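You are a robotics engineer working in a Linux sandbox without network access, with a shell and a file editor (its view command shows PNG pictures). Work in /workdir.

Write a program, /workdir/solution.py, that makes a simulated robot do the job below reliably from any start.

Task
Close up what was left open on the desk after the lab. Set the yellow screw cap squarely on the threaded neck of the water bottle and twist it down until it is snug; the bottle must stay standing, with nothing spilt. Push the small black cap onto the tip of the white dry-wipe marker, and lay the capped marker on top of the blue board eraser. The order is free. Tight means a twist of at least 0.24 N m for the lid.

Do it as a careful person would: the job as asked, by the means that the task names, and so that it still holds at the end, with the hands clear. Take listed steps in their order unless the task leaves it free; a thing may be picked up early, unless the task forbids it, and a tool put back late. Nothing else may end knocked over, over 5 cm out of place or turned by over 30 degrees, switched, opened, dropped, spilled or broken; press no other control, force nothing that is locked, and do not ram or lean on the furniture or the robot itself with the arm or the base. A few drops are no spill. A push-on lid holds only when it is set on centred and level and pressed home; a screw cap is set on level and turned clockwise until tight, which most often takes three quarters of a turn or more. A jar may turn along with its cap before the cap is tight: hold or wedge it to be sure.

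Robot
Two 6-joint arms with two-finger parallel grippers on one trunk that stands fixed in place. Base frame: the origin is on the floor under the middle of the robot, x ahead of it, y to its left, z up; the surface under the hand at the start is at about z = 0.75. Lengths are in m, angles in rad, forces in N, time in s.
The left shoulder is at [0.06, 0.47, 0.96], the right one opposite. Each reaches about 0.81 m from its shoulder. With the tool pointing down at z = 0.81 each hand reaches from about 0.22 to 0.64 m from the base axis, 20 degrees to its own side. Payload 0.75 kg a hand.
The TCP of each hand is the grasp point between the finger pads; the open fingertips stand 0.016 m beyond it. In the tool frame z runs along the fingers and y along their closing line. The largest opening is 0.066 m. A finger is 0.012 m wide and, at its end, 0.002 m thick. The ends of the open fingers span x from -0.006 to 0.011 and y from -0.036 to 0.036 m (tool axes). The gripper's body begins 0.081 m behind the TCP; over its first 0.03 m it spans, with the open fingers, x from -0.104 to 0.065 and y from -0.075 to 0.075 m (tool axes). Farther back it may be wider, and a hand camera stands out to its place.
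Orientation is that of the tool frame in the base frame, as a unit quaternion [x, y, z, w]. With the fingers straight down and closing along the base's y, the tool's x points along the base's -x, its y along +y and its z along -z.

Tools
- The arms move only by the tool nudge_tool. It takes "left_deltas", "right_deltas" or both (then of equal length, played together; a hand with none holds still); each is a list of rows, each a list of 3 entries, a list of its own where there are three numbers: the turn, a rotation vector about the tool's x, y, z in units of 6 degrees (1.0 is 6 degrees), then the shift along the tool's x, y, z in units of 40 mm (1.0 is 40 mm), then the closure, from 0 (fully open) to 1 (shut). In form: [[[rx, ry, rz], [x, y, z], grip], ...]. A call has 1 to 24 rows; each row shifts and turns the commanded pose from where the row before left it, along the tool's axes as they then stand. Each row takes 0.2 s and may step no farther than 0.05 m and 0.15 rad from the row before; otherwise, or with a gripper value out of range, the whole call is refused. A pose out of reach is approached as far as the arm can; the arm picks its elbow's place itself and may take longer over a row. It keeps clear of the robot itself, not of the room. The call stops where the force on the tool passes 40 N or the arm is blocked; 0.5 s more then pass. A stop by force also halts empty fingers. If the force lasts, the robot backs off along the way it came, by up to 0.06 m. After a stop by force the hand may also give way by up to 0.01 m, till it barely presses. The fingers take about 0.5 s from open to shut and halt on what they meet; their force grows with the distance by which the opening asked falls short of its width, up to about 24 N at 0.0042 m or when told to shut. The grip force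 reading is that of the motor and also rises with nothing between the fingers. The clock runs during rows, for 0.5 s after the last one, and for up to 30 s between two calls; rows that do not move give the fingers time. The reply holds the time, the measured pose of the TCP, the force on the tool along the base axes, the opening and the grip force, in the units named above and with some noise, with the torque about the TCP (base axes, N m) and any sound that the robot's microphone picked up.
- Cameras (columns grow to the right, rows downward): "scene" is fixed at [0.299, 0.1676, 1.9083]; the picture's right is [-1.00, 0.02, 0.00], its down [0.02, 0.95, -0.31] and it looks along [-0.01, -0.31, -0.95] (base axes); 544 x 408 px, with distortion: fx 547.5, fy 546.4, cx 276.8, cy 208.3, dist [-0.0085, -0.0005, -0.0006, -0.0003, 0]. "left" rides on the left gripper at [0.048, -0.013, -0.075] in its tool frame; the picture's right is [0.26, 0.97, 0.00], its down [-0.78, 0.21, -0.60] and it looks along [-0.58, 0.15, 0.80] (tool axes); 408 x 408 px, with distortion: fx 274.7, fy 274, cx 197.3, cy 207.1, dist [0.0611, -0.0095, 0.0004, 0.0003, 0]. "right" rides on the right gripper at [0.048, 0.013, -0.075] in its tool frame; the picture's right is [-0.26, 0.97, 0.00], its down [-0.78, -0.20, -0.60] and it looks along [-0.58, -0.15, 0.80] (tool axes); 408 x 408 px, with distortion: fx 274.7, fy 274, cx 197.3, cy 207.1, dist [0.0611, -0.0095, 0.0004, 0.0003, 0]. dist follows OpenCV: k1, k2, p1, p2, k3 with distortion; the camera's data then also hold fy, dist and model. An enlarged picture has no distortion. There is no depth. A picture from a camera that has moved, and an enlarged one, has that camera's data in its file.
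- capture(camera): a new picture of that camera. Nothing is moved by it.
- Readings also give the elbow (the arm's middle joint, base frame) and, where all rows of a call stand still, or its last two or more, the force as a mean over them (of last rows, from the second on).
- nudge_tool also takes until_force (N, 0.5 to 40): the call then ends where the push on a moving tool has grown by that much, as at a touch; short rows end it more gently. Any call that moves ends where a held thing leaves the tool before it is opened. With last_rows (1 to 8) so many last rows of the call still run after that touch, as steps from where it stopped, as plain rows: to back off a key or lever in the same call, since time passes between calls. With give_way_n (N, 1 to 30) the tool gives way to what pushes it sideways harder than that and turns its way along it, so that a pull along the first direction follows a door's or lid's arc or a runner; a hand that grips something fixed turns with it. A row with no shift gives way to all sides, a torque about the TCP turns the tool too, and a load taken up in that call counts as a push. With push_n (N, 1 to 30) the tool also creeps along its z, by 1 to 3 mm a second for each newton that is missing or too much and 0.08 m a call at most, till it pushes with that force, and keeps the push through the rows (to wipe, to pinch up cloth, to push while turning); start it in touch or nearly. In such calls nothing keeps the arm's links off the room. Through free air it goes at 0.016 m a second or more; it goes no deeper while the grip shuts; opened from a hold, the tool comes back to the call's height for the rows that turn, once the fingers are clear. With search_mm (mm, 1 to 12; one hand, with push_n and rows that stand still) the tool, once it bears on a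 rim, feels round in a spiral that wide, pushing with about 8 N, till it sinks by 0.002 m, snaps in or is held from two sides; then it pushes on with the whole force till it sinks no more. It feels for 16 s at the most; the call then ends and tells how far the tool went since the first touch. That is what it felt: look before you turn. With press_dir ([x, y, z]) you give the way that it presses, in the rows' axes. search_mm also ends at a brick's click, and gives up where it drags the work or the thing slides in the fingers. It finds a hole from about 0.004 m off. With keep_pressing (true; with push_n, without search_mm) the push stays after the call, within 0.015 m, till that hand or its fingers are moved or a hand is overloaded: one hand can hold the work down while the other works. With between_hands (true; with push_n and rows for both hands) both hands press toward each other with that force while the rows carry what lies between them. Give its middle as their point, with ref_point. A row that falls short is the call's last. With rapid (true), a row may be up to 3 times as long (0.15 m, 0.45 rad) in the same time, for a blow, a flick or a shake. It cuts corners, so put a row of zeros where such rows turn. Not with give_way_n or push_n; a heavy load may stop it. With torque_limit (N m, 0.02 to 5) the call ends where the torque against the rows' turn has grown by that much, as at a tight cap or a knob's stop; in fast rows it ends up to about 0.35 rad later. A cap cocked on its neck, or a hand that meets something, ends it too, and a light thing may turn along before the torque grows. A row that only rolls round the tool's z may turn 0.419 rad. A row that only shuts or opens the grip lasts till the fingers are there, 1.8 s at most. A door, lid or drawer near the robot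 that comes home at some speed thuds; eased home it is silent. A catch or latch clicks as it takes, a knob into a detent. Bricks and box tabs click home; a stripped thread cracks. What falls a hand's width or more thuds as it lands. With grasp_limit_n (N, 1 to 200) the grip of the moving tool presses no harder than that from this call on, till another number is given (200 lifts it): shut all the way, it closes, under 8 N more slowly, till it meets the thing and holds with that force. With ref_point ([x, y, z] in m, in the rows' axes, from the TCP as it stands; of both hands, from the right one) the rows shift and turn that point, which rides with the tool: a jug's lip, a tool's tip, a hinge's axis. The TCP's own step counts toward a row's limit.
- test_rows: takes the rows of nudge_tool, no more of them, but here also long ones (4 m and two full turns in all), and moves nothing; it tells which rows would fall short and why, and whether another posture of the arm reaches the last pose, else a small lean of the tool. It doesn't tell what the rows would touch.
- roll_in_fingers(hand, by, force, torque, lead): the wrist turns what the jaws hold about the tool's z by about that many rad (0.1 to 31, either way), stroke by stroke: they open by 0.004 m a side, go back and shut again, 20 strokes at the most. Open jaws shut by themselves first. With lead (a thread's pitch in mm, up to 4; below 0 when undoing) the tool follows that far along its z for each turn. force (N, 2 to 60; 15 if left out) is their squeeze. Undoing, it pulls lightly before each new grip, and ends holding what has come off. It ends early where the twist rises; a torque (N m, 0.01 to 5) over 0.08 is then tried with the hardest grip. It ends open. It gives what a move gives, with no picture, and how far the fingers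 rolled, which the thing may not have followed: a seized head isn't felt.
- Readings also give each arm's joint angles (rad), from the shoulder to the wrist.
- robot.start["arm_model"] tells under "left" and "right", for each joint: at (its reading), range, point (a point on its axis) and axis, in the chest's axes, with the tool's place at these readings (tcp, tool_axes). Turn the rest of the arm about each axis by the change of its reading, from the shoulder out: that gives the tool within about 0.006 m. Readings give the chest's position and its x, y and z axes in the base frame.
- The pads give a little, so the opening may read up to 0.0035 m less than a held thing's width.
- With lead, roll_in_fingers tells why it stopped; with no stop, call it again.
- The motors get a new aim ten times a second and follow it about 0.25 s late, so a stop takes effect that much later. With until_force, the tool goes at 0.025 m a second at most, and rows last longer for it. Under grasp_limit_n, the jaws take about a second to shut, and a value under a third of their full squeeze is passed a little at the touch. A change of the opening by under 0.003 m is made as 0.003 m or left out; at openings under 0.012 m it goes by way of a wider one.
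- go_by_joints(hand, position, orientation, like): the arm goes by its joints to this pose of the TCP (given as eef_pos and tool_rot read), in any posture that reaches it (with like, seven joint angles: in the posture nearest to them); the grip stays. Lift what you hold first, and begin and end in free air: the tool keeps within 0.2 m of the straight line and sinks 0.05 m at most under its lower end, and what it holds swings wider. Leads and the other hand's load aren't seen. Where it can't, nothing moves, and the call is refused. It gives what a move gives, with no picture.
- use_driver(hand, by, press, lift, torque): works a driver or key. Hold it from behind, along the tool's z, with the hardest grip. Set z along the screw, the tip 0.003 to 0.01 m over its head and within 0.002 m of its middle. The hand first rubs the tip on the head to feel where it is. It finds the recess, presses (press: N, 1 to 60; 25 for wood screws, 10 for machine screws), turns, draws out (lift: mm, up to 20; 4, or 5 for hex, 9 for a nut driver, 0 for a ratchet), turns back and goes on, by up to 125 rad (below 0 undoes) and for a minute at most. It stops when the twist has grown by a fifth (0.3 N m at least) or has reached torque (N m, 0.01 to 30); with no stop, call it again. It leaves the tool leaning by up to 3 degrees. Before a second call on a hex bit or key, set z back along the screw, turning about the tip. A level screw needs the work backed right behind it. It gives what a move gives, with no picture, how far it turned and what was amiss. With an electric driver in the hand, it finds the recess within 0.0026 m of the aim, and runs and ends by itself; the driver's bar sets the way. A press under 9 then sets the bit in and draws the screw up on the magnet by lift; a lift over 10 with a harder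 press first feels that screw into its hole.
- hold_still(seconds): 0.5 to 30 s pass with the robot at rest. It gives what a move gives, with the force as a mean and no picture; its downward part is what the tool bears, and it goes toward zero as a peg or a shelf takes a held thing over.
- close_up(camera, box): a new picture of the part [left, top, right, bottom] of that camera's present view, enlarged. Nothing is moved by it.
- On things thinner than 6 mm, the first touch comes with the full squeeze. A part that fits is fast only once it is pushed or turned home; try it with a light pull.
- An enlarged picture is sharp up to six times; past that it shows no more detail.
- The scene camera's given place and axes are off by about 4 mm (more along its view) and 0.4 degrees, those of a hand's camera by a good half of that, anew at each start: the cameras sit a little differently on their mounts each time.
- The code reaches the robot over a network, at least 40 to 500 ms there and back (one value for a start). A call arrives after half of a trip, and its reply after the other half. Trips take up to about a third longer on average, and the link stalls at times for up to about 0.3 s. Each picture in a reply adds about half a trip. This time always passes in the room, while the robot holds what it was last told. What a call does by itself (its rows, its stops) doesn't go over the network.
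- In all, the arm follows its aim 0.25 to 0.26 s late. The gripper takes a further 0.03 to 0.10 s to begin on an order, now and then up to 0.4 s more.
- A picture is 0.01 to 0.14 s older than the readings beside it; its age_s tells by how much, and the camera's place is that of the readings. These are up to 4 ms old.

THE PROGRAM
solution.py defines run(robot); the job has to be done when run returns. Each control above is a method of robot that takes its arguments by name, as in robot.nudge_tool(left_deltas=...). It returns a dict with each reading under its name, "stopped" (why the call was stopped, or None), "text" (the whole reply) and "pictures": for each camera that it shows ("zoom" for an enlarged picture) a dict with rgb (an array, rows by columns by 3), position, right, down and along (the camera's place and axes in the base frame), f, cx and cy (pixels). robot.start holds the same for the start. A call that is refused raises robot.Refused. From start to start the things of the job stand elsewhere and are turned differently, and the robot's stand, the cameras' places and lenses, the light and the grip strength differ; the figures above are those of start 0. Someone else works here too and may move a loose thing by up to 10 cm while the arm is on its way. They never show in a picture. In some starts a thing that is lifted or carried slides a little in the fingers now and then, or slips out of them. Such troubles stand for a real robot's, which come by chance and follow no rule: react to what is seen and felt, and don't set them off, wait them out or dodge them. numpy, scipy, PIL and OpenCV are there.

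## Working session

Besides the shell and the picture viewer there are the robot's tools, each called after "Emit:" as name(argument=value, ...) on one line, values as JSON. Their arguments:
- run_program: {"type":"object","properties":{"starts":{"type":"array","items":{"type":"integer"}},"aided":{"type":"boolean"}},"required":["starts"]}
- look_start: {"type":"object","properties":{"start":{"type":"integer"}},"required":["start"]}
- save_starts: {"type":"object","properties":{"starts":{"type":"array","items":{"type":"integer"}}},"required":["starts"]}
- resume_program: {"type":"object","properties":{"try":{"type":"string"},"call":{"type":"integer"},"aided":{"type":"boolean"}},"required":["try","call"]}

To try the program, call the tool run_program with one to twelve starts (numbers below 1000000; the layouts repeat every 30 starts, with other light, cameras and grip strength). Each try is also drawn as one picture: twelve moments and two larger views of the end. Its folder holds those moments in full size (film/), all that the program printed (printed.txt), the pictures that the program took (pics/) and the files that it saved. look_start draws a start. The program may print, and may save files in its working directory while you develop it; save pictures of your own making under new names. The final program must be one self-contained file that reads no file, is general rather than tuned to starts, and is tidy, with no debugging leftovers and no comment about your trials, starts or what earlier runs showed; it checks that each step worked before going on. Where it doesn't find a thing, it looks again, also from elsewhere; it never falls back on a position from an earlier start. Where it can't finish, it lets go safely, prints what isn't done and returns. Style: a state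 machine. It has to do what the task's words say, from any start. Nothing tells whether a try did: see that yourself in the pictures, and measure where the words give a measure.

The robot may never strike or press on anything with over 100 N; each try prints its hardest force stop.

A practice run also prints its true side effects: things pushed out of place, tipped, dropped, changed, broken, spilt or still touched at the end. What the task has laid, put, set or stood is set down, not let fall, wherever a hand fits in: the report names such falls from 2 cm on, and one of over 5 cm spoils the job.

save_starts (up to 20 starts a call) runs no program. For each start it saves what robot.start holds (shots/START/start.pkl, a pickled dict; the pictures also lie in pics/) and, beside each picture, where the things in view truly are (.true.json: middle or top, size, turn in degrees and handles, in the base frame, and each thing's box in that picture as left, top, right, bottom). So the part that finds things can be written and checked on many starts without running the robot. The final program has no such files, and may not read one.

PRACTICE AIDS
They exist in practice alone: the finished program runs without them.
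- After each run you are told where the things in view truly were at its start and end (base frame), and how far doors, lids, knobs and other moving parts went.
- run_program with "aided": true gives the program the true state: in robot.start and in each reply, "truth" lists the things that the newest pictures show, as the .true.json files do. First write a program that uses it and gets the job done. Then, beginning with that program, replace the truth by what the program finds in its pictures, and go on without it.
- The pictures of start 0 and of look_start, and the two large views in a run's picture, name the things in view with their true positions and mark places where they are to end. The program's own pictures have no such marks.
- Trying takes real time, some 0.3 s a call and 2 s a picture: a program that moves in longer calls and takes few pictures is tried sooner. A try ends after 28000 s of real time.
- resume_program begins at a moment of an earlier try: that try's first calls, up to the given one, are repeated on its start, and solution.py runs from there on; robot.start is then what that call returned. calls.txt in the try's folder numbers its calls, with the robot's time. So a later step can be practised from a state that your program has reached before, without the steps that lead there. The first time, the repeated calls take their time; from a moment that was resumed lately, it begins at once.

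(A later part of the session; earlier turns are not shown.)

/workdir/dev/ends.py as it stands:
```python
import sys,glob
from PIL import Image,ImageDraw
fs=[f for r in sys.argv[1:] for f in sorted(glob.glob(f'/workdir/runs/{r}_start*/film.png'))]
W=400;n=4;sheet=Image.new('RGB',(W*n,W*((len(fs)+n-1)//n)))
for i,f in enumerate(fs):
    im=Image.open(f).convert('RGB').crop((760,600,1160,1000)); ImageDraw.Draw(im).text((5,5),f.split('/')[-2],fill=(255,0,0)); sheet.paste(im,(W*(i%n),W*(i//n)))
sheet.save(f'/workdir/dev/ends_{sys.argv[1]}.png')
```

Emit:
run_program(starts=[901,902,903,904,905,906,907,908,909,910,912,913])

```text
start 901: the program ran to its end; ended at 389 s after 309 calls; force stops 0; side effects: none; picture: runs/057_start901/film.png
truly, at the start (base frame, m): dry-wipe marker middle [0.541, -0.073, 0.758], turned -45.0 degrees; board eraser middle [0.41, -0.243, 0.764], turned 61.0 degrees; water bottle middle [0.307, -0.205, 0.856], turned -25.0 degrees; microphone mute key middle [0.264, -0.54, 0.925], slid to -0.0 (shut 0.0, open 0.002); microphone head middle [0.264, -0.54, 0.87], turned to -0.0 degrees (shut 0.0, open 35.0); monitor screen middle [0.565, -0.657, 1.033], turned to -0.0 degrees (shut 0.0, open 15.0); microphone cord middle [0.398, -0.617, 0.781]; kit leaflet middle [0.386, -0.443, 0.751], its own corners [[0.296, -0.453, 0.75], [0.366, -0.531, 0.751], [0.476, -0.432, 0.75], [0.406, -0.354, 0.75]], 100% lying open; desk microphone middle [0.264, -0.54, 0.8], turned -45.0 degrees; phone home key middle [0.503, -0.433, 0.761], slid to -0.0 (shut 0.0, open 0.002); pen middle [0.534, -0.489, 0.765], turned -42.0 degrees; white bottle cap middle [0.301, -0.654, 0.76], turned -45.0 degrees; mobile phone middle [0.55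, -0.479, 0.755], turned -45.0 degrees; paper scrap middle [0.38, -0.663, 0.751], its own corners [[0.349, -0.644, 0.751], [0.374, -0.698, 0.751], [0.41, -0.681, 0.751], [0.385, -0.627, 0.75]], 100% lying open; lid middle [0.24, -0.311, 0.756], turned -45.0 degrees; monitor middle [0.598, -0.689, 0.902], turned -45.0 degrees
truly, at the end (base frame, m): dry-wipe marker middle [0.412, -0.235, 0.787], turned -29.0 degrees; board eraser middle [0.41, -0.243, 0.764], turned 61.0 degrees; water bottle middle [0.307, -0.209, 0.856], turned -23.0 degrees; lid middle [0.307, -0.209, 0.96], turned 49.0 degrees; microphone mute key middle [0.264, -0.54, 0.925], slid to -0.0 (shut 0.0, open 0.002); microphone head middle [0.264, -0.54, 0.87], turned to -0.0 degrees (shut 0.0, open 35.0); marker cap middle [0.44, -0.187, 0.787], turned -29.0 degrees; kit leaflet middle [0.386, -0.443, 0.751], its own corners [[0.296, -0.453, 0.75], [0.366, -0.531, 0.751], [0.476, -0.432, 0.75], [0.406, -0.354, 0.75]], 100% lying open; desk microphone middle [0.264, -0.54, 0.8], turned -45.0 degrees; phone home key middle [0.503, -0.433, 0.761], slid to -0.0 (shut 0.0, open 0.002)
truly, parts that move: microphone mute key slides from 0 (shut) to 2 (open) mm: -0 at the start, -0 to -0 on the way, -0 at the end; microphone head turns from 0 (shut) to 35 (open) degrees: -0 at the start, -0 to -0 on the way, -0 at the end; monitor screen turns from 0 (shut) to 15 (open) degrees: -0 at the start, -0 to -0 on the way, -0 at the end; phone home key slides from 0 (shut) to 2 (open) mm: -0 at the start, -0 to -0 on the way, -0 at the end; top left desk drawer slides from 0 (shut) to 400 (open) mm: 0 at the start, 0 to 0 on the way, 0 at the end; middle left desk drawer slides from 0 (shut) to 400 (open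) mm: 0 at the start, 0 to 0 on the way, 0 at the end

start 902: the program ran to its end; ended at 659 s after 460 calls; force stops 0; side effects: none; picture: runs/057_start902/film.png
truly, at the start (base frame, m): dry-wipe marker middle [0.541, -0.073, 0.758], turned -45.0 degrees; board eraser middle [0.462, -0.255, 0.764], turned -98.0 degrees; water bottle middle [0.318, -0.365, 0.856], turned 115.0 degrees; microphone mute key middle [0.264, -0.54, 0.925], slid to -0.0 (shut 0.0, open 0.002); microphone head middle [0.264, -0.54, 0.87], turned to -0.0 degrees (shut 0.0, open 35.0); monitor screen middle [0.565, -0.657, 1.033], turned to -0.0 degrees (shut 0.0, open 15.0); kit leaflet middle [0.386, -0.443, 0.751], its own corners [[0.296, -0.453, 0.75], [0.366, -0.531, 0.751], [0.476, -0.432, 0.75], [0.406, -0.354, 0.75]], 100% lying open; desk microphone middle [0.264, -0.54, 0.8], turned -45.0 degrees; microphone cord middle [0.398, -0.617, 0.781]; phone home key middle [0.503, -0.433, 0.761], slid to -0.0 (shut 0.0, open 0.002); lid middle [0.24, -0.311, 0.756], turned -45.0 degrees; pen middle [0.534, -0.489, 0.765], turned -42.0 degrees; white bottle cap middle [0.301, -0.654, 0.76], turned -45.0 degrees; mobile phone middle [0.55, -0.479, 0.755], turned -45.0 degrees; paper scrap middle [0.38, -0.663, 0.751], its own corners [[0.349, -0.644, 0.751], [0.374, -0.698, 0.751], [0.41, -0.681, 0.751], [0.385, -0.627, 0.75]], 100% lying open
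truly, at the end (base frame, m): dry-wipe marker middle [0.462, -0.243, 0.787], turned -6.0 degrees; board eraser middle [0.462, -0.255, 0.764], turned -98.0 degrees; water bottle middle [0.311, -0.367, 0.856], turned 114.0 degrees; lid middle [0.311, -0.367, 0.96], turned 82.0 degrees; microphone mute key middle [0.264, -0.54, 0.925], slid to -0.0 (shut 0.0, open 0.002); microphone head middle [0.264, -0.54, 0.87], turned to -0.0 degrees (shut 0.0, open 35.0); kit leaflet middle [0.386, -0.443, 0.751], its own corners [[0.296, -0.453, 0.75], [0.366, -0.531, 0.751], [0.476, -0.432, 0.75], [0.406, -0.354, 0.75]], 100% lying open; marker cap middle [0.469, -0.188, 0.786], turned 171.0 degrees; desk microphone middle [0.264, -0.54, 0.8], turned -45.0 degrees; phone home key middle [0.503, -0.433, 0.761], slid to -0.0 (shut 0.0, open 0.002)
truly, parts that move: microphone mute key slides from 0 (shut) to 2 (open) mm: -0 at the start, -0 to -0 on the way, -0 at the end; microphone head turns from 0 (shut) to 35 (open) degrees: -0 at the start, -0 to -0 on the way, -0 at the end; monitor screen turns from 0 (shut) to 15 (open) degrees: -0 at the start, -0 to -0 on the way, -0 at the end; phone home key slides from 0 (shut) to 2 (open) mm: -0 at the start, -0 to -0 on the way, -0 at the end; top left desk drawer slides from 0 (shut) to 400 (open) mm: 0 at the start, 0 to 0 on the way, 0 at the end; blue car rear right wheel turns from 0 (shut) to 360 (open) degrees: 2.1 at the start, 2.1 to 2.1 on the way, 2.1 at the end; middle left desk drawer slides from 0 (shut) to 400 (open) mm: 0 at the start, 0 to 0 on the way, 0 at the end
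shift_bottle: the bottle is not where it was

start 903: the program ran to its end; ended at 738 s after 599 calls; force stops 0; side effects: none; picture: runs/057_start903/film.png
truly, at the start (base frame, m): dry-wipe marker middle [0.541, -0.073, 0.758], turned -45.0 degrees; board eraser middle [0.385, -0.257, 0.764], turned 37.0 degrees; water bottle middle [0.289, -0.38, 0.856], turned -81.0 degrees; microphone mute key middle [0.264, -0.54, 0.925], slid to -0.0 (shut 0.0, open 0.002); microphone head middle [0.264, -0.54, 0.87], turned to -0.0 degrees (shut 0.0, open 35.0); monitor screen middle [0.565, -0.657, 1.033], turned to -0.0 degrees (shut 0.0, open 15.0); desk microphone middle [0.264, -0.54, 0.8], turned -45.0 degrees
truly, at the end (base frame, m): dry-wipe marker middle [0.393, -0.249, 0.787], turned -53.0 degrees; board eraser middle [0.385, -0.257, 0.764], turned 37.0 degrees; water bottle middle [0.287, -0.382, 0.856], turned -82.0 degrees; lid middle [0.287, -0.382, 0.96], turned 71.0 degrees; microphone mute key middle [0.264, -0.54, 0.925], slid to -0.0 (shut 0.0, open 0.002); microphone head middle [0.264, -0.54, 0.87], turned to -0.0 degrees (shut 0.0, open 35.0); marker cap middle [0.438, -0.217, 0.787], turned -53.0 degrees; kit leaflet middle [0.386, -0.443, 0.751], its own corners [[0.296, -0.453, 0.75], [0.366, -0.531, 0.751], [0.476, -0.432, 0.75], [0.406, -0.354, 0.75]], 100% lying open; desk microphone middle [0.264, -0.54, 0.8], turned -45.0 degrees; phone home key middle [0.503, -0.433, 0.761], slid to -0.0 (shut 0.0, open 0.002); monitor screen middle [0.565, -0.657, 1.033], turned to -0.0 degrees (shut 0.0, open 15.0)
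truly, parts that move: microphone mute key slides from 0 (shut) to 2 (open) mm: -0 at the start, -0 to -0 on the way, -0 at the end; microphone head turns from 0 (shut) to 35 (open) degrees: -0 at the start, -0 to -0 on the way, -0 at the end; monitor screen turns from 0 (shut) to 15 (open) degrees: -0 at the start, -0 to -0 on the way, -0 at the end; phone home key slides from 0 (shut) to 2 (open) mm: -0 at the start, -0 to -0 on the way, -0 at the end; top left desk drawer slides from 0 (shut) to 400 (open) mm: 0 at the start, 0 to 0 on the way, 0 at the end; middle left desk drawer slides from 0 (shut) to 400 (open) mm: 0 at the start, 0 to 0 on the way, 0 at the end

start 904: the program ran to its end; ended at 657 s after 511 calls; force stops 0; side effects: none; picture: runs/057_start904/film.png
truly, at the start (base frame, m): dry-wipe marker middle [0.541, -0.073, 0.758], turned -45.0 degrees; board eraser middle [0.326, -0.247, 0.764], turned 71.0 degrees; water bottle middle [0.264, -0.399, 0.856], turned -95.0 degrees; microphone mute key middle [0.264, -0.54, 0.925], slid to -0.0 (shut 0.0, open 0.002); microphone head middle [0.264, -0.54, 0.87], turned to -0.0 degrees (shut 0.0, open 35.0); lid middle [0.24, -0.311, 0.756], turned -45.0 degrees; monitor screen middle [0.565, -0.657, 1.033], turned to -0.0 degrees (shut 0.0, open 15.0); kit leaflet middle [0.386, -0.443, 0.751], its own corners [[0.296, -0.453, 0.75], [0.366, -0.531, 0.751], [0.476, -0.432, 0.75], [0.406, -0.354, 0.75]], 100% lying open; desk microphone middle [0.264, -0.54, 0.8], turned -45.0 degrees; phone home key middle [0.503, -0.433, 0.761], slid to -0.0 (shut 0.0, open 0.002); microphone cord middle [0.398, -0.617, 0.781]; pen middle [0.534, -0.489, 0.765], turned -42.0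 degrees; white bottle cap middle [0.301, -0.654, 0.76], turned -45.0 degrees; blue car rear right wheel middle [0.185, -0.628, 0.756], turned to 2.1 degrees (shut 0.0, open 360.0)
truly, at the end (base frame, m): dry-wipe marker middle [0.328, -0.239, 0.787], turned -19.0 degrees; board eraser middle [0.326, -0.247, 0.764], turned 71.0 degrees; water bottle middle [0.295, -0.396, 0.856], turned -95.0 degrees; lid middle [0.295, -0.396, 0.96], turned 38.0 degrees; microphone mute key middle [0.264, -0.54, 0.925], slid to -0.0 (shut 0.0, open 0.002); microphone head middle [0.264, -0.54, 0.87], turned to -0.0 degrees (shut 0.0, open 35.0); marker cap middle [0.345, -0.187, 0.788], turned 161.0 degrees; kit leaflet middle [0.386, -0.443, 0.751], its own corners [[0.296, -0.453, 0.75], [0.366, -0.531, 0.751], [0.476, -0.432, 0.75], [0.406, -0.354, 0.75]], 100% lying open; desk microphone middle [0.264, -0.54, 0.8], turned -45.0 degrees; monitor screen middle [0.565, -0.657, 1.033], turned to -0.0 degrees (shut 0.0, open 15.0); phone home key middle [0.503, -0.433, 0.761], slid to -0.0 (shut 0.0, open 0.002)
truly, parts that move: microphone mute key slides from 0 (shut) to 2 (open) mm: -0 at the start, -0 to -0 on the way, -0 at the end; microphone head turns from 0 (shut) to 35 (open) degrees: -0 at the start, -0 to -0 on the way, -0 at the end; monitor screen turns from 0 (shut) to 15 (open) degrees: -0 at the start, -0 to -0 on the way, -0 at the end; phone home key slides from 0 (shut) to 2 (open) mm: -0 at the start, -0 to -0 on the way, -0 at the end; blue car rear right wheel turns from 0 (shut) to 360 (open) degrees: 2.1 at the start, 2.1 to 2.1 on the way, 2.1 at the end; top left desk drawer slides from 0 (shut) to 400 (open) mm: 0 at the start, 0 to 0 on the way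, 0 at the end; middle left desk drawer slides from 0 (shut) to 400 (open) mm: 0 at the start, 0 to 0 on the way, 0 at the end
shift_bottle: the bottle slides in the fingers

start 905: the program ran to its end; ended at 675 s after 517 calls; force stops 0; side effects: none; picture: runs/057_start905/film.png
truly, at the start (base frame, m): dry-wipe marker middle [0.576, -0.108, 0.758], turned -45.0 degrees; board eraser middle [0.317, -0.208, 0.764], turned -30.0 degrees; water bottle middle [0.402, -0.335, 0.856], turned -14.0 degrees; microphone mute key middle [0.299, -0.575, 0.925], slid to -0.0 (shut 0.0, open 0.002); microphone head middle [0.299, -0.575, 0.87], turned to -0.0 degrees (shut 0.0, open 35.0); lid middle [0.276, -0.346, 0.756], turned -45.0 degrees; desk microphone middle [0.299, -0.575, 0.8], turned -45.0 degrees; kit leaflet middle [0.421, -0.478, 0.751], its own corners [[0.331, -0.489, 0.75], [0.402, -0.567, 0.751], [0.512, -0.467, 0.75], [0.441, -0.389, 0.75]], 100% lying open; monitor screen middle [0.6, -0.692, 1.033], turned to -0.0 degrees (shut 0.0, open 15.0); microphone cord middle [0.433, -0.653, 0.781]; phone home key middle [0.539, -0.468, 0.761], slid to -0.0 (shut 0.0, open 0.002); blue car rear right wheel middle [0.221, -0.663, 0.756], turned to 2.1 degrees (shut 0.0, open 360.0); white bottle cap middle [0.336, -0.689, 0.76], turned -45.0 degrees; pen middle [0.569, -0.524, 0.765], turned -42.0 degrees; blue toy car middle [0.208, -0.684, 0.762], turned -146.0 degrees; marker cap middle [0.418, -0.164, 0.767], turned -45.0 degrees
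truly, at the end (base frame, m): dry-wipe marker middle [0.278, -0.278, 0.787], turned -129.0 degrees; board eraser middle [0.288, -0.282, 0.764], turned -39.0 degrees; water bottle middle [0.401, -0.336, 0.856], turned -15.0 degrees; lid middle [0.401, -0.336, 0.96], turned -171.0 degrees; microphone mute key middle [0.299, -0.575, 0.925], slid to -0.0 (shut 0.0, open 0.002); marker cap middle [0.234, -0.243, 0.787], turned -130.0 degrees; microphone head middle [0.299, -0.575, 0.87], turned to -0.0 degrees (shut 0.0, open 35.0); kit leaflet middle [0.421, -0.478, 0.751], its own corners [[0.331, -0.489, 0.75], [0.402, -0.567, 0.751], [0.512, -0.467, 0.75], [0.441, -0.389, 0.75]], 100% lying open; desk microphone middle [0.299, -0.575, 0.8], turned -45.0 degrees
truly, parts that move: microphone mute key slides from 0 (shut) to 2 (open) mm: -0 at the start, -0 to -0 on the way, -0 at the end; microphone head turns from 0 (shut) to 35 (open) degrees: -0 at the start, -0 to -0 on the way, -0 at the end; monitor screen turns from 0 (shut) to 15 (open) degrees: -0 at the start, -0 to -0 on the way, -0 at the end; phone home key slides from 0 (shut) to 2 (open) mm: -0 at the start, -0 to -0 on the way, -0 at the end; blue car rear right wheel turns from 0 (shut) to 360 (open) degrees: 2.1 at the start, 2.1 to 2.1 on the way, 2.1 at the end; top right desk drawer slides from 0 (shut) to 400 (open) mm: 0 at the start, 0 to 0 on the way, 0 at the end; top left desk drawer slides from 0 (shut) to 400 (open) mm: 0 at the start, 0 to 0 on the way, 0 at the end; middle left desk drawer slides from 0 (shut) to 400 (open) mm: 0 at the start, 0 to 0 on the way, 0 at the end
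lay_down: the eraser has been moved

start 906: the program ran to its end; ended at 552 s after 483 calls; force stops 0; side effects: none; picture: runs/057_start906/film.png
truly, at the start (base frame, m): dry-wipe marker middle [0.541, -0.073, 0.758], turned -45.0 degrees; board eraser middle [0.462, -0.257, 0.764], turned -30.0 degrees; water bottle middle [0.366, -0.3, 0.856], turned -138.0 degrees; microphone mute key middle [0.264, -0.54, 0.925], slid to -0.0 (shut 0.0, open 0.002); microphone head middle [0.264, -0.54, 0.87], turned to -0.0 degrees (shut 0.0, open 35.0); monitor screen middle [0.565, -0.657, 1.033], turned to -0.0 degrees (shut 0.0, open 15.0); kit leaflet middle [0.386, -0.443, 0.751], its own corners [[0.296, -0.453, 0.75], [0.366, -0.531, 0.751], [0.476, -0.432, 0.75], [0.406, -0.354, 0.75]], 100% lying open; lid middle [0.24, -0.311, 0.756], turned -45.0 degrees; phone home key middle [0.503, -0.433, 0.761], slid to -0.0 (shut 0.0, open 0.002); desk microphone middle [0.264, -0.54, 0.8], turned -45.0 degrees; pen middle [0.534, -0.489, 0.765], turned -42.0 degrees; microphone cord middle [0.398, -0.617, 0.781]; mobile phone middle [0.55, -0.479, 0.755], turned -45.0 degrees; marker cap middle [0.383, -0.128, 0.767], turned -45.0 degrees
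truly, at the end (base frame, m): dry-wipe marker middle [0.471, -0.263, 0.787], turned 60.0 degrees; board eraser middle [0.462, -0.257, 0.764], turned -30.0 degrees; water bottle middle [0.366, -0.3, 0.856], turned -135.0 degrees; lid middle [0.366, -0.3, 0.96], turned 58.0 degrees; microphone mute key middle [0.264, -0.54, 0.925], slid to -0.0 (shut 0.0, open 0.002); microphone head middle [0.264, -0.54, 0.87], turned to -0.0 degrees (shut 0.0, open 35.0); kit leaflet middle [0.386, -0.443, 0.751], its own corners [[0.296, -0.453, 0.75], [0.366, -0.531, 0.751], [0.476, -0.432, 0.75], [0.406, -0.354, 0.75]], 100% lying open; desk microphone middle [0.264, -0.54, 0.8], turned -45.0 degrees; marker cap middle [0.518, -0.292, 0.787], turned -120.0 degrees; phone home key middle [0.503, -0.433, 0.761], slid to -0.0 (shut 0.0, open 0.002)
truly, parts that move: microphone mute key slides from 0 (shut) to 2 (open) mm: -0 at the start, -0 to -0 on the way, -0 at the end; microphone head turns from 0 (shut) to 35 (open) degrees: -0 at the start, -0 to -0 on the way, -0 at the end; monitor screen turns from 0 (shut) to 15 (open) degrees: -0 at the start, -0 to -0 on the way, -0 at the end; phone home key slides from 0 (shut) to 2 (open) mm: -0 at the start, -0 to -0 on the way, -0 at the end; top left desk drawer slides from 0 (shut) to 400 (open) mm: 0 at the start, 0 to 0 on the way, 0 at the end; blue car rear right wheel turns from 0 (shut) to 360 (open) degrees: 2.1 at the start, 2.1 to 2.1 on the way, 2.1 at the end; middle left desk drawer slides from 0 (shut) to 400 (open) mm: 0 at the start, 0 to 0 on the way, 0 at the end

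start 907: the program ran to its end; ended at 551 s after 483 calls; force stops 0; side effects: none; picture: runs/057_start907/film.png
truly, at the start (base frame, m): dry-wipe marker middle [0.541, -0.073, 0.758], turned -45.0 degrees; board eraser middle [0.424, -0.214, 0.764], turned -174.0 degrees; water bottle middle [0.256, -0.218, 0.856], turned 108.0 degrees; monitor screen middle [0.565, -0.657, 1.033], turned to -0.0 degrees (shut 0.0, open 15.0); microphone head middle [0.264, -0.54, 0.87], turned to -0.0 degrees (shut 0.0, open 35.0); kit leaflet middle [0.386, -0.443, 0.751], its own corners [[0.296, -0.453, 0.75], [0.366, -0.531, 0.751], [0.476, -0.432, 0.75], [0.406, -0.354, 0.75]], 100% lying open; microphone cord middle [0.398, -0.617, 0.781]; phone home key middle [0.503, -0.433, 0.761], slid to -0.0 (shut 0.0, open 0.002); pen middle [0.534, -0.489, 0.765], turned -42.0 degrees; desk microphone middle [0.264, -0.54, 0.8], turned -45.0 degrees; mobile phone middle [0.55, -0.479, 0.755], turned -45.0 degrees; lid middle [0.24, -0.311, 0.756], turned -45.0 degrees; white bottle cap middle [0.301, -0.654, 0.76], turned -45.0 degrees; paper scrap middle [0.38, -0.663, 0.751], its own corners [[0.349, -0.644, 0.751], [0.374, -0.698, 0.751], [0.41, -0.681, 0.751], [0.385, -0.627, 0.75]], 100% lying open; sticky note middle [0.728, -0.459, 0.866], turned -45.0 degrees; white bead middle [0.622, -0.43, 0.753], turned 115.0 degrees
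truly, at the end (base frame, m): dry-wipe marker middle [0.433, -0.213, 0.787], turned -84.0 degrees; board eraser middle [0.424, -0.214, 0.764], turned -174.0 degrees; water bottle middle [0.254, -0.218, 0.856], turned 109.0 degrees; lid middle [0.254, -0.218, 0.96], turned 77.0 degrees; microphone mute key middle [0.264, -0.54, 0.925], slid to -0.0 (shut 0.0, open 0.002); microphone head middle [0.264, -0.54, 0.87], turned to -0.0 degrees (shut 0.0, open 35.0); kit leaflet middle [0.386, -0.443, 0.751], its own corners [[0.296, -0.453, 0.75], [0.366, -0.531, 0.751], [0.476, -0.432, 0.75], [0.406, -0.354, 0.75]], 100% lying open; desk microphone middle [0.264, -0.54, 0.8], turned -45.0 degrees; marker cap middle [0.488, -0.208, 0.787], turned -84.0 degrees; phone home key middle [0.503, -0.433, 0.761], slid to -0.0 (shut 0.0, open 0.002); monitor screen middle [0.565, -0.657, 1.033], turned to -0.0 degrees (shut 0.0, open 15.0)
truly, parts that move: monitor screen turns from 0 (shut) to 15 (open) degrees: -0 at the start, -0 to -0 on the way, -0 at the end; microphone head turns from 0 (shut) to 35 (open) degrees: -0 at the start, -0 to -0 on the way, -0 at the end; phone home key slides from 0 (shut) to 2 (open) mm: -0 at the start, -0 to -0 on the way, -0 at the end; top left desk drawer slides from 0 (shut) to 400 (open) mm: 0 at the start, 0 to 0 on the way, 0 at the end; middle left desk drawer slides from 0 (shut) to 400 (open) mm: 0 at the start, 0 to 0 on the way, 0 at the end; microphone mute key slides from 0 (shut) to 2 (open) mm: -0 at the start, -0 to -0 on the way, -0 at the end
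shift_bottle: the bottle slides in the fingers

start 908: the program ran to its end; ended at 482 s after 470 calls; force stops 0; side effects: none; picture: runs/057_start908/film.png
truly, at the start (base frame, m): dry-wipe marker middle [0.541, -0.073, 0.758], turned -45.0 degrees; board eraser middle [0.457, -0.197, 0.764], turned -58.0 degrees; water bottle middle [0.301, -0.366, 0.856], turned 139.0 degrees; microphone mute key middle [0.264, -0.54, 0.925], slid to -0.0 (shut 0.0, open 0.002); microphone head middle [0.264, -0.54, 0.87], turned to -0.0 degrees (shut 0.0, open 35.0); monitor screen middle [0.565, -0.657, 1.033], turned to -0.0 degrees (shut 0.0, open 15.0); kit leaflet middle [0.386, -0.443, 0.751], its own corners [[0.296, -0.453, 0.75], [0.366, -0.531, 0.751], [0.476, -0.432, 0.75], [0.406, -0.354, 0.75]], 100% lying open; lid middle [0.24, -0.311, 0.756], turned -45.0 degrees; phone home key middle [0.503, -0.433, 0.761], slid to -0.0 (shut 0.0, open 0.002); desk microphone middle [0.264, -0.54, 0.8], turned -45.0 degrees; microphone cord middle [0.398, -0.617, 0.781]; pen middle [0.534, -0.489, 0.765], turned -42.0 degrees
truly, at the end (base frame, m): dry-wipe marker middle [0.448, -0.191, 0.787], turned 33.0 degrees; board eraser middle [0.457, -0.197, 0.764], turned -58.0 degrees; water bottle middle [0.302, -0.365, 0.856], turned 137.0 degrees; lid middle [0.302, -0.365, 0.96], turned 72.0 degrees; microphone mute key middle [0.264, -0.54, 0.925], slid to -0.0 (shut 0.0, open 0.002); microphone head middle [0.264, -0.54, 0.87], turned to -0.0 degrees (shut 0.0, open 35.0); kit leaflet middle [0.386, -0.443, 0.751], its own corners [[0.296, -0.453, 0.75], [0.366, -0.531, 0.751], [0.476, -0.432, 0.75], [0.406, -0.354, 0.75]], 100%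 lying open; desk microphone middle [0.264, -0.54, 0.8], turned -45.0 degrees; marker cap middle [0.419, -0.143, 0.787], turned 33.0 degrees; phone home key middle [0.503, -0.433, 0.761], slid to -0.0 (shut 0.0, open 0.002); monitor screen middle [0.565, -0.657, 1.033], turned to -0.0 degrees (shut 0.0, open 15.0)
truly, parts that move: microphone mute key slides from 0 (shut) to 2 (open) mm: -0 at the start, -0 to -0 on the way, -0 at the end; microphone head turns from 0 (shut) to 35 (open) degrees: -0 at the start, -0 to -0 on the way, -0 at the end; monitor screen turns from 0 (shut) to 15 (open) degrees: -0 at the start, -0 to -0 on the way, -0 at the end; phone home key slides from 0 (shut) to 2 (open) mm: -0 at the start, -0 to -0 on the way, -0 at the end; top left desk drawer slides from 0 (shut) to 400 (open) mm: 0 at the start, 0 to 0 on the way, 0 at the end; blue car rear right wheel turns from 0 (shut) to 360 (open) degrees: 2.1 at the start, 2.1 to 2.1 on the way, 2.1 at the end; middle left desk drawer slides from 0 (shut) to 400 (open) mm: 0 at the start, 0 to 0 on the way, 0 at the end

start 909: the program ran to its end; ended at 536 s after 461 calls; force stops 0; side effects: none; picture: runs/057_start909/film.png
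truly, at the start (base frame, m): dry-wipe marker middle [0.541, -0.073, 0.758], turned -45.0 degrees; board eraser middle [0.278, -0.207, 0.764], turned 167.0 degrees; water bottle middle [0.402, -0.24, 0.856], turned 32.0 degrees; microphone mute key middle [0.264, -0.54, 0.925], slid to -0.0 (shut 0.0, open 0.002); microphone head middle [0.264, -0.54, 0.87], turned to -0.0 degrees (shut 0.0, open 35.0); monitor screen middle [0.565, -0.657, 1.033], turned to -0.0 degrees (shut 0.0, open 15.0); kit leaflet middle [0.386, -0.443, 0.751], its own corners [[0.296, -0.453, 0.75], [0.366, -0.531, 0.751], [0.476, -0.432, 0.75], [0.406, -0.354, 0.75]], 100% lying open; desk microphone middle [0.264, -0.54, 0.8], turned -45.0 degrees; microphone cord middle [0.398, -0.617, 0.781]; phone home key middle [0.503, -0.433, 0.761], slid to -0.0 (shut 0.0, open 0.002); pen middle [0.534, -0.489, 0.765], turned -42.0 degrees; lid middle [0.24, -0.311, 0.756], turned -45.0 degrees; white bottle cap middle [0.301, -0.654, 0.76], turned -45.0 degrees; mobile phone middle [0.55, -0.479, 0.755], turned -45.0 degrees; paper scrap middle [0.38, -0.663, 0.751], its own corners [[0.349, -0.644, 0.751], [0.374, -0.698, 0.751], [0.41, -0.681, 0.751], [0.385, -0.627, 0.75]], 100% lying open
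truly, at the end (base frame, m): dry-wipe marker middle [0.267, -0.204, 0.787], turned 78.0 degrees; board eraser middle [0.278, -0.207, 0.764], turned 167.0 degrees; water bottle middle [0.403, -0.24, 0.856], turned 35.0 degrees; lid middle [0.403, -0.24, 0.96], turned 60.0 degrees; microphone mute key middle [0.264, -0.54, 0.925], slid to -0.0 (shut 0.0, open 0.002); microphone head middle [0.264, -0.54, 0.87], turned to -0.0 degrees (shut 0.0, open 35.0); marker cap middle [0.212, -0.193, 0.788], turned -102.0 degrees; kit leaflet middle [0.386, -0.443, 0.751], its own corners [[0.296, -0.453, 0.75], [0.366, -0.531, 0.751], [0.476, -0.432, 0.75], [0.406, -0.354, 0.75]], 100% lying open; desk microphone middle [0.264, -0.54, 0.8], turned -45.0 degrees; phone home key middle [0.503, -0.433, 0.761], slid to -0.0 (shut 0.0, open 0.002); monitor screen middle [0.565, -0.657, 1.033], turned to -0.0 degrees (shut 0.0, open 15.0)
truly, parts that move: microphone mute key slides from 0 (shut) to 2 (open) mm: -0 at the start, -0 to -0 on the way, -0 at the end; microphone head turns from 0 (shut) to 35 (open) degrees: -0 at the start, -0 to -0 on the way, -0 at the end; monitor screen turns from 0 (shut) to 15 (open) degrees: -0 at the start, -0 to -0 on the way, -0 at the end; phone home key slides from 0 (shut) to 2 (open) mm: -0 at the start, -0 to -0 on the way, -0 at the end; top left desk drawer slides from 0 (shut) to 400 (open) mm: 0 at the start, 0 to 0 on the way, 0 at the end; blue car rear right wheel turns from 0 (shut) to 360 (open) degrees: 2.1 at the start, 2.1 to 2.1 on the way, 2.1 at the end; middle left desk drawer slides from 0 (shut) to 400 (open) mm: 0 at the start, 0 to 0 on the way, 0 at the end

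start 910: the program ran to its end; ended at 530 s after 446 calls; force stops 0; side effects: none; picture: runs/057_start910/film.png
truly, at the start (base frame, m): dry-wipe marker middle [0.541, -0.073, 0.758], turned -45.0 degrees; board eraser middle [0.257, -0.19, 0.764], turned 152.0 degrees; water bottle middle [0.459, -0.274, 0.856], turned -173.0 degrees; microphone mute key middle [0.264, -0.54, 0.925], slid to -0.0 (shut 0.0, open 0.002); microphone head middle [0.264, -0.54, 0.87], turned to -0.0 degrees (shut 0.0, open 35.0); lid middle [0.24, -0.311, 0.756], turned -45.0 degrees; kit leaflet middle [0.386, -0.443, 0.751], its own corners [[0.296, -0.453, 0.75], [0.366, -0.531, 0.751], [0.476, -0.432, 0.75], [0.406, -0.354, 0.75]], 100% lying open; desk microphone middle [0.264, -0.54, 0.8], turned -45.0 degrees; marker cap middle [0.383, -0.128, 0.767], turned -45.0 degrees; phone home key middle [0.503, -0.433, 0.761], slid to -0.0 (shut 0.0, open 0.002); monitor screen middle [0.565, -0.657, 1.033], turned to -0.0 degrees (shut 0.0, open 15.0); pen middle [0.534, -0.489, 0.765], turned -42.0 degrees; microphone cord middle [0.398, -0.617, 0.781]
truly, at the end (base frame, m): dry-wipe marker middle [0.267, -0.192, 0.787], turned -118.0 degrees; board eraser middle [0.257, -0.19, 0.764], turned 152.0 degrees; water bottle middle [0.46, -0.271, 0.856], turned -171.0 degrees; lid middle [0.46, -0.271, 0.96], turned 80.0 degrees; microphone mute key middle [0.264, -0.54, 0.925], slid to -0.0 (shut 0.0, open 0.002); microphone head middle [0.264, -0.54, 0.87], turned to -0.0 degrees (shut 0.0, open 35.0); marker cap middle [0.315, -0.219, 0.788], turned -118.0 degrees; kit leaflet middle [0.386, -0.443, 0.751], its own corners [[0.296, -0.453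, 0.75], [0.366, -0.531, 0.751], [0.476, -0.432, 0.75], [0.406, -0.354, 0.75]], 100% lying open; desk microphone middle [0.264, -0.54, 0.8], turned -45.0 degrees; phone home key middle [0.503, -0.433, 0.761], slid to -0.0 (shut 0.0, open 0.002)
truly, parts that move: microphone mute key slides from 0 (shut) to 2 (open) mm: -0 at the start, -0 to -0 on the way, -0 at the end; microphone head turns from 0 (shut) to 35 (open) degrees: -0 at the start, -0 to -0 on the way, -0 at the end; phone home key slides from 0 (shut) to 2 (open) mm: -0 at the start, -0 to -0 on the way, -0 at the end; monitor screen turns from 0 (shut) to 15 (open) degrees: -0 at the start, -0 to -0 on the way, -0 at the end; top right desk drawer slides from 0 (shut) to 400 (open) mm: 0 at the start, 0 to 0 on the way, 0 at the end; top left desk drawer slides from 0 (shut) to 400 (open) mm: 0 at the start, 0 to 0 on the way, 0 at the end; blue car rear right wheel turns from 0 (shut) to 360 (open) degrees: 2.1 at the start, 2.1 to 2.1 on the way, 2.1 at the end; middle left desk drawer slides from 0 (shut) to 400 (open) mm: 0 at the start, 0 to 0 on the way, 0 at the end

start 912: the program ran to its end; ended at 564 s after 544 calls; force stops 0; side effects: none; picture: runs/057_start912/film.png
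truly, at the start (base frame, m): dry-wipe marker middle [0.541, -0.073, 0.758], turned -45.0 degrees; board eraser middle [0.412, -0.214, 0.764], turned -55.0 degrees; water bottle middle [0.325, -0.288, 0.856], turned -4.0 degrees; microphone mute key middle [0.264, -0.54, 0.925], slid to -0.0 (shut 0.0, open 0.002); microphone head middle [0.264, -0.54, 0.87], turned to -0.0 degrees (shut 0.0, open 35.0); lid middle [0.24, -0.311, 0.756], turned -45.0 degrees; kit leaflet middle [0.386, -0.443, 0.751], its own corners [[0.296, -0.453, 0.75], [0.366, -0.531, 0.751], [0.476, -0.432, 0.75], [0.406, -0.354, 0.75]], 100% lying open; monitor screen middle [0.565, -0.657, 1.033], turned to -0.0 degrees (shut 0.0, open 15.0); desk microphone middle [0.264, -0.54, 0.8], turned -45.0 degrees; phone home key middle [0.503, -0.433, 0.761], slid to -0.0 (shut 0.0, open 0.002); microphone cord middle [0.398, -0.617, 0.781]; pen middle [0.534, -0.489, 0.765], turned -42.0 degrees; marker cap middle [0.383, -0.128, 0.767], turned -45.0 degrees
truly, at the end (base frame, m): dry-wipe marker middle [0.407, -0.204, 0.787], turned 36.0 degrees; board eraser middle [0.411, -0.214, 0.764], turned -55.0 degrees; water bottle middle [0.326, -0.287, 0.856], turned -7.0 degrees; lid middle [0.326, -0.287, 0.96], turned 71.0 degrees; microphone mute key middle [0.264, -0.54, 0.925], slid to -0.0 (shut 0.0, open 0.002); microphone head middle [0.264, -0.54, 0.87], turned to -0.0 degrees (shut 0.0, open 35.0); marker cap middle [0.374, -0.16, 0.787], turned -144.0 degrees; kit leaflet middle [0.386, -0.443, 0.751], its own corners [[0.296, -0.453, 0.75], [0.366, -0.531, 0.751], [0.476, -0.432, 0.75], [0.406, -0.354, 0.75]], 100% lying open; desk microphone middle [0.264, -0.54, 0.8], turned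 -45.0 degrees; phone home key middle [0.503, -0.433, 0.761], slid to -0.0 (shut 0.0, open 0.002)
truly, parts that move: microphone mute key slides from 0 (shut) to 2 (open) mm: -0 at the start, -0 to -0 on the way, -0 at the end; microphone head turns from 0 (shut) to 35 (open) degrees: -0 at the start, -0 to -0 on the way, -0 at the end; monitor screen turns from 0 (shut) to 15 (open) degrees: -0 at the start, -0 to -0 on the way, -0 at the end; phone home key slides from 0 (shut) to 2 (open) mm: -0 at the start, -0 to -0 on the way, -0 at the end; top left desk drawer slides from 0 (shut) to 400 (open) mm: 0 at the start, 0 to 0 on the way, 0 at the end; blue car rear right wheel turns from 0 (shut) to 360 (open) degrees: 2.1 at the start, 2.1 to 2.1 on the way, 2.1 at the end; middle left desk drawer slides from 0 (shut) to 400 (open) mm: 0 at the start, 0 to 0 on the way, 0 at the end

start 913: the program ran to its end; ended at 528 s after 421 calls; force stops 0; side effects: none; picture: runs/057_start913/film.png
truly, at the start (base frame, m): dry-wipe marker middle [0.541, -0.073, 0.758], turned -45.0 degrees; board eraser middle [0.446, -0.262, 0.764], turned -37.0 degrees; water bottle middle [0.284, -0.24, 0.856], turned 57.0 degrees; microphone mute key middle [0.264, -0.539, 0.925], slid to -0.0 (shut 0.0, open 0.002); microphone head middle [0.264, -0.539, 0.87], turned to -0.0 degrees (shut 0.0, open 35.0); lid middle [0.241, -0.311, 0.756], turned -45.0 degrees; kit leaflet middle [0.386, -0.442, 0.751], its own corners [[0.296, -0.453, 0.75], [0.366, -0.531, 0.751], [0.476, -0.432, 0.75], [0.406, -0.354, 0.75]], 100% lying open; marker cap middle [0.383, -0.128, 0.767], turned -45.0 degrees; desk microphone middle [0.264, -0.539, 0.8], turned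 -45.0 degrees
truly, at the end (base frame, m): dry-wipe marker middle [0.44, -0.257, 0.787], turned -128.0 degrees; board eraser middle [0.446, -0.262, 0.764], turned -37.0 degrees; water bottle middle [0.285, -0.243, 0.856], turned 64.0 degrees; lid middle [0.285, -0.243, 0.96], turned 67.0 degrees; microphone mute key middle [0.264, -0.539, 0.925], slid to -0.0 (shut 0.0, open 0.002); microphone head middle [0.264, -0.539, 0.87], turned to -0.0 degrees (shut 0.0, open 35.0); marker cap middle [0.397, -0.222, 0.788], turned 52.0 degrees; kit leaflet middle [0.386, -0.442, 0.751], its own corners [[0.296, -0.453, 0.75], [0.366, -0.531, 0.751], [0.476, -0.432, 0.75], [0.406, -0.354, 0.75]], 100% lying open; desk microphone middle [0.264, -0.539, 0.8], turned -45.0 degrees; phone home key middle [0.504, -0.433, 0.761], slid to -0.0 (shut 0.0, open 0.002)
truly, parts that move: microphone mute key slides from 0 (shut) to 2 (open) mm: -0 at the start, -0 to -0 on the way, -0 at the end; microphone head turns from 0 (shut) to 35 (open) degrees: -0 at the start, -0 to -0 on the way, -0 at the end; monitor screen turns from 0 (shut) to 15 (open) degrees: -0 at the start, -0 to -0 on the way, -0 at the end; phone home key slides from 0 (shut) to 2 (open) mm: -0 at the start, -0 to -0 on the way, -0 at the end; top left desk drawer slides from 0 (shut) to 400 (open) mm: 0 at the start, 0 to 0 on the way, 0 at the end; middle left desk drawer slides from 0 (shut) to 400 (open) mm: 0 at the start, 0 to 0 on the way, 0 at the end
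```

```bash
cd /workdir; cmp solution.py dev/final_057.py && echo same; python dev/ends.py 057; for d in runs/057_start*; do echo "== $d"; cat $d/printed.txt; done
```

```text
same
== runs/057_start901
== runs/057_start902
shift_bottle: the bottle is not where it was
== runs/057_start903
== runs/057_start904
shift_bottle: the bottle slides in the fingers
== runs/057_start905
lay_down: the eraser has been moved
== runs/057_start906
== runs/057_start907
shift_bottle: the bottle slides in the fingers
== runs/057_start908
== runs/057_start909
== runs/057_start910
== runs/057_start912
== runs/057_start913
```

View /workdir/dev/ends_057.png

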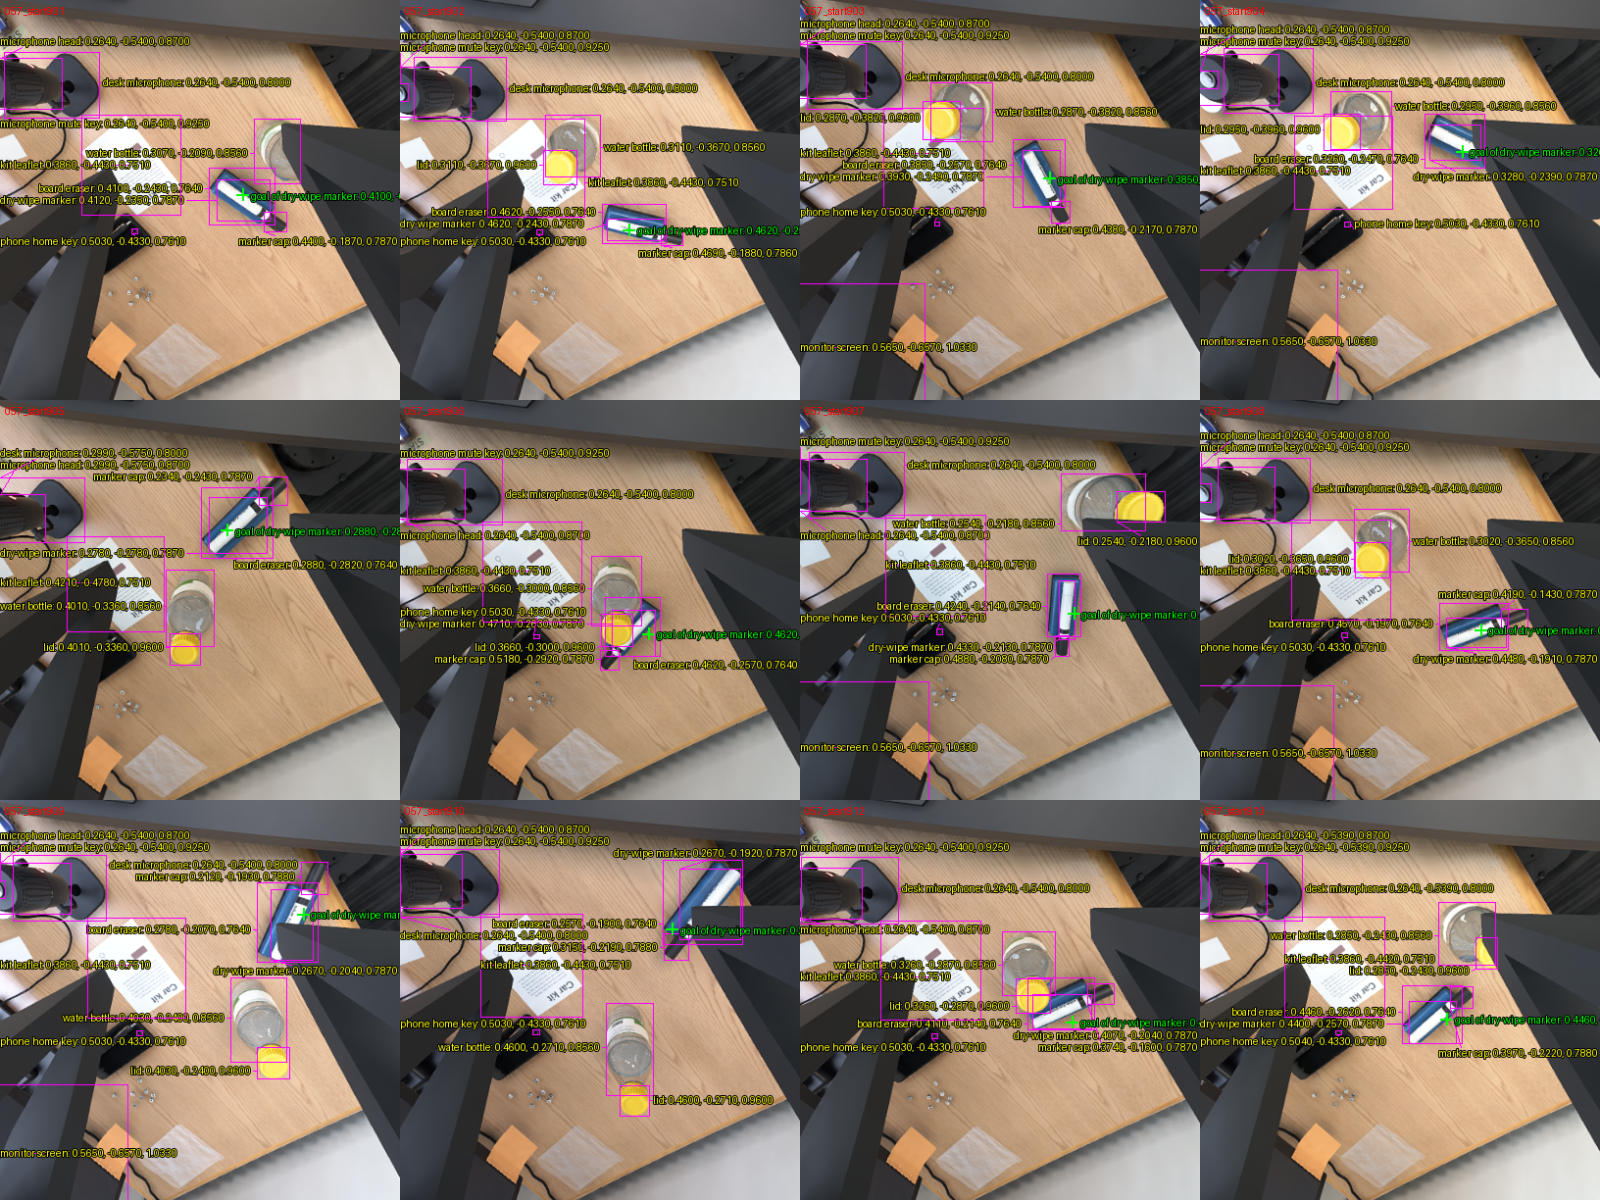

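```bash
cd /workdir; ls runs/057_start904; head -c 1500 runs/057_start904/calls.txt; echo; grep -n "torque_limit\|roll_in" runs/057_start904/calls.txt | cut -c1-400 | tail -12; sed -n 1,40p solution.py
```

```text
calls.txt
film
film.png
pics
printed.txt
solution.py
1 1.9 s nudge_tool
2 4.8 s nudge_tool
3 5.1 s close_up
4 5.7 s close_up
5 6.2 s close_up
6 6.7 s close_up
7 10.4 s nudge_tool
8 10.7 s close_up
9 15.3 s nudge_tool
10 15.6 s close_up
11 19.8 s nudge_tool
12 20.1 s close_up
13 24.4 s nudge_tool
14 24.9 s close_up
15 34.1 s nudge_tool
16 34.4 s close_up
17 35.1 s close_up
18 38.2 s nudge_tool
19 38.6 s close_up
20 39.2 s close_up
21 41.3 s nudge_tool
22 46.3 s nudge_tool
23 46.6 s close_up
24 47.1 s close_up
25 47.8 s close_up
26 49.7 s nudge_tool
27 50.0 s close_up
28 50.4 s close_up
29 51.2 s close_up
30 53.3 s nudge_tool
31 54.5 s nudge_tool
32 55.7 s nudge_tool
33 57.1 s nudge_tool
34 58.3 s nudge_tool
35 59.5 s nudge_tool
36 61.2 s nudge_tool
37 63.2 s nudge_tool
38 63.5 s close_up
39 67.4 s nudge_tool
40 67.9 s close_up
41 68.4 s close_up
42 69.1 s close_up
43 72.1 s nudge_tool
44 73.3 s nudge_tool
45 74.5 s nudge_tool
46 76.0 s nudge_tool
47 77.6 s nudge_tool
48 79.0 s nudge_tool
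49 81.1 s nudge_tool
50 83.1 s nudge_tool
51 84.8 s nudge_tool
52 85.2 s close_up
53 85.7 s close_up
54 86.4 s close_up
55 89.4 s nudge_tool
56 89.8 s close_up
57 90.2 s close_up
58 91.2 s close_up
59 93.2 s nudge_tool
60 94.5 s nudge_tool
61 95.7 s nudge_tool
62 96.9 s nudge_tool
63 98.1 s nudge_tool
64 99.3 s nudge_tool
65 100.5 s nudge_tool
66 101.8 s nudge_tool
67 103.4 s nudge_tool
68 105.4 s nudge_tool
69 105.8 s close_up
70 109.2 s nudge_tool
71 111.3 s nudge_tool
72 111.6 s close_up
73 112.1 s close_up
74 112.7 s close_up
75 115.8 s nudg
"""Caps the marker and lays it on the eraser, and screws the cap onto the water bottle.

The desk's wood grain is mapped with the scene camera and tells each hand camera where it truly is.
Things are found by colour and measured by fitting their outlines. The right hand stands the marker
up, sets its cap on, presses it home and lays the marker on the eraser. It then brings the bottle
within reach of the left hand, which steadies it while the screw cap is turned tight, and carries it back.

`Job` is the state machine. A step that fails raises `Setback`; the hands then let go safely, all
things are looked for anew, and the next step is chosen from what is seen.
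"""

import copy
from collections import Counter, namedtuple
from contextlib import contextmanager, suppress
from functools import lru_cache

import cv2
import numpy as np
from scipy.optimize import least_squares
from scipy.sparse.csgraph import dijkstra
from scipy.spatial import cKDTree
from scipy.spatial.transform import Rotation

MM = 0.001
DEG = np.pi / 180
DESK_Z = 0.75
UP = np.array([0.0, 0.0, 1.0])


class Setback(Exception):
    """A step did not work; the state machine looks again and decides anew."""


# ------------------------------------------------------------------ geometry

def unit(v):
    return np.asarray(v, float) / np.linalg.norm(v)


def flat(v):
```

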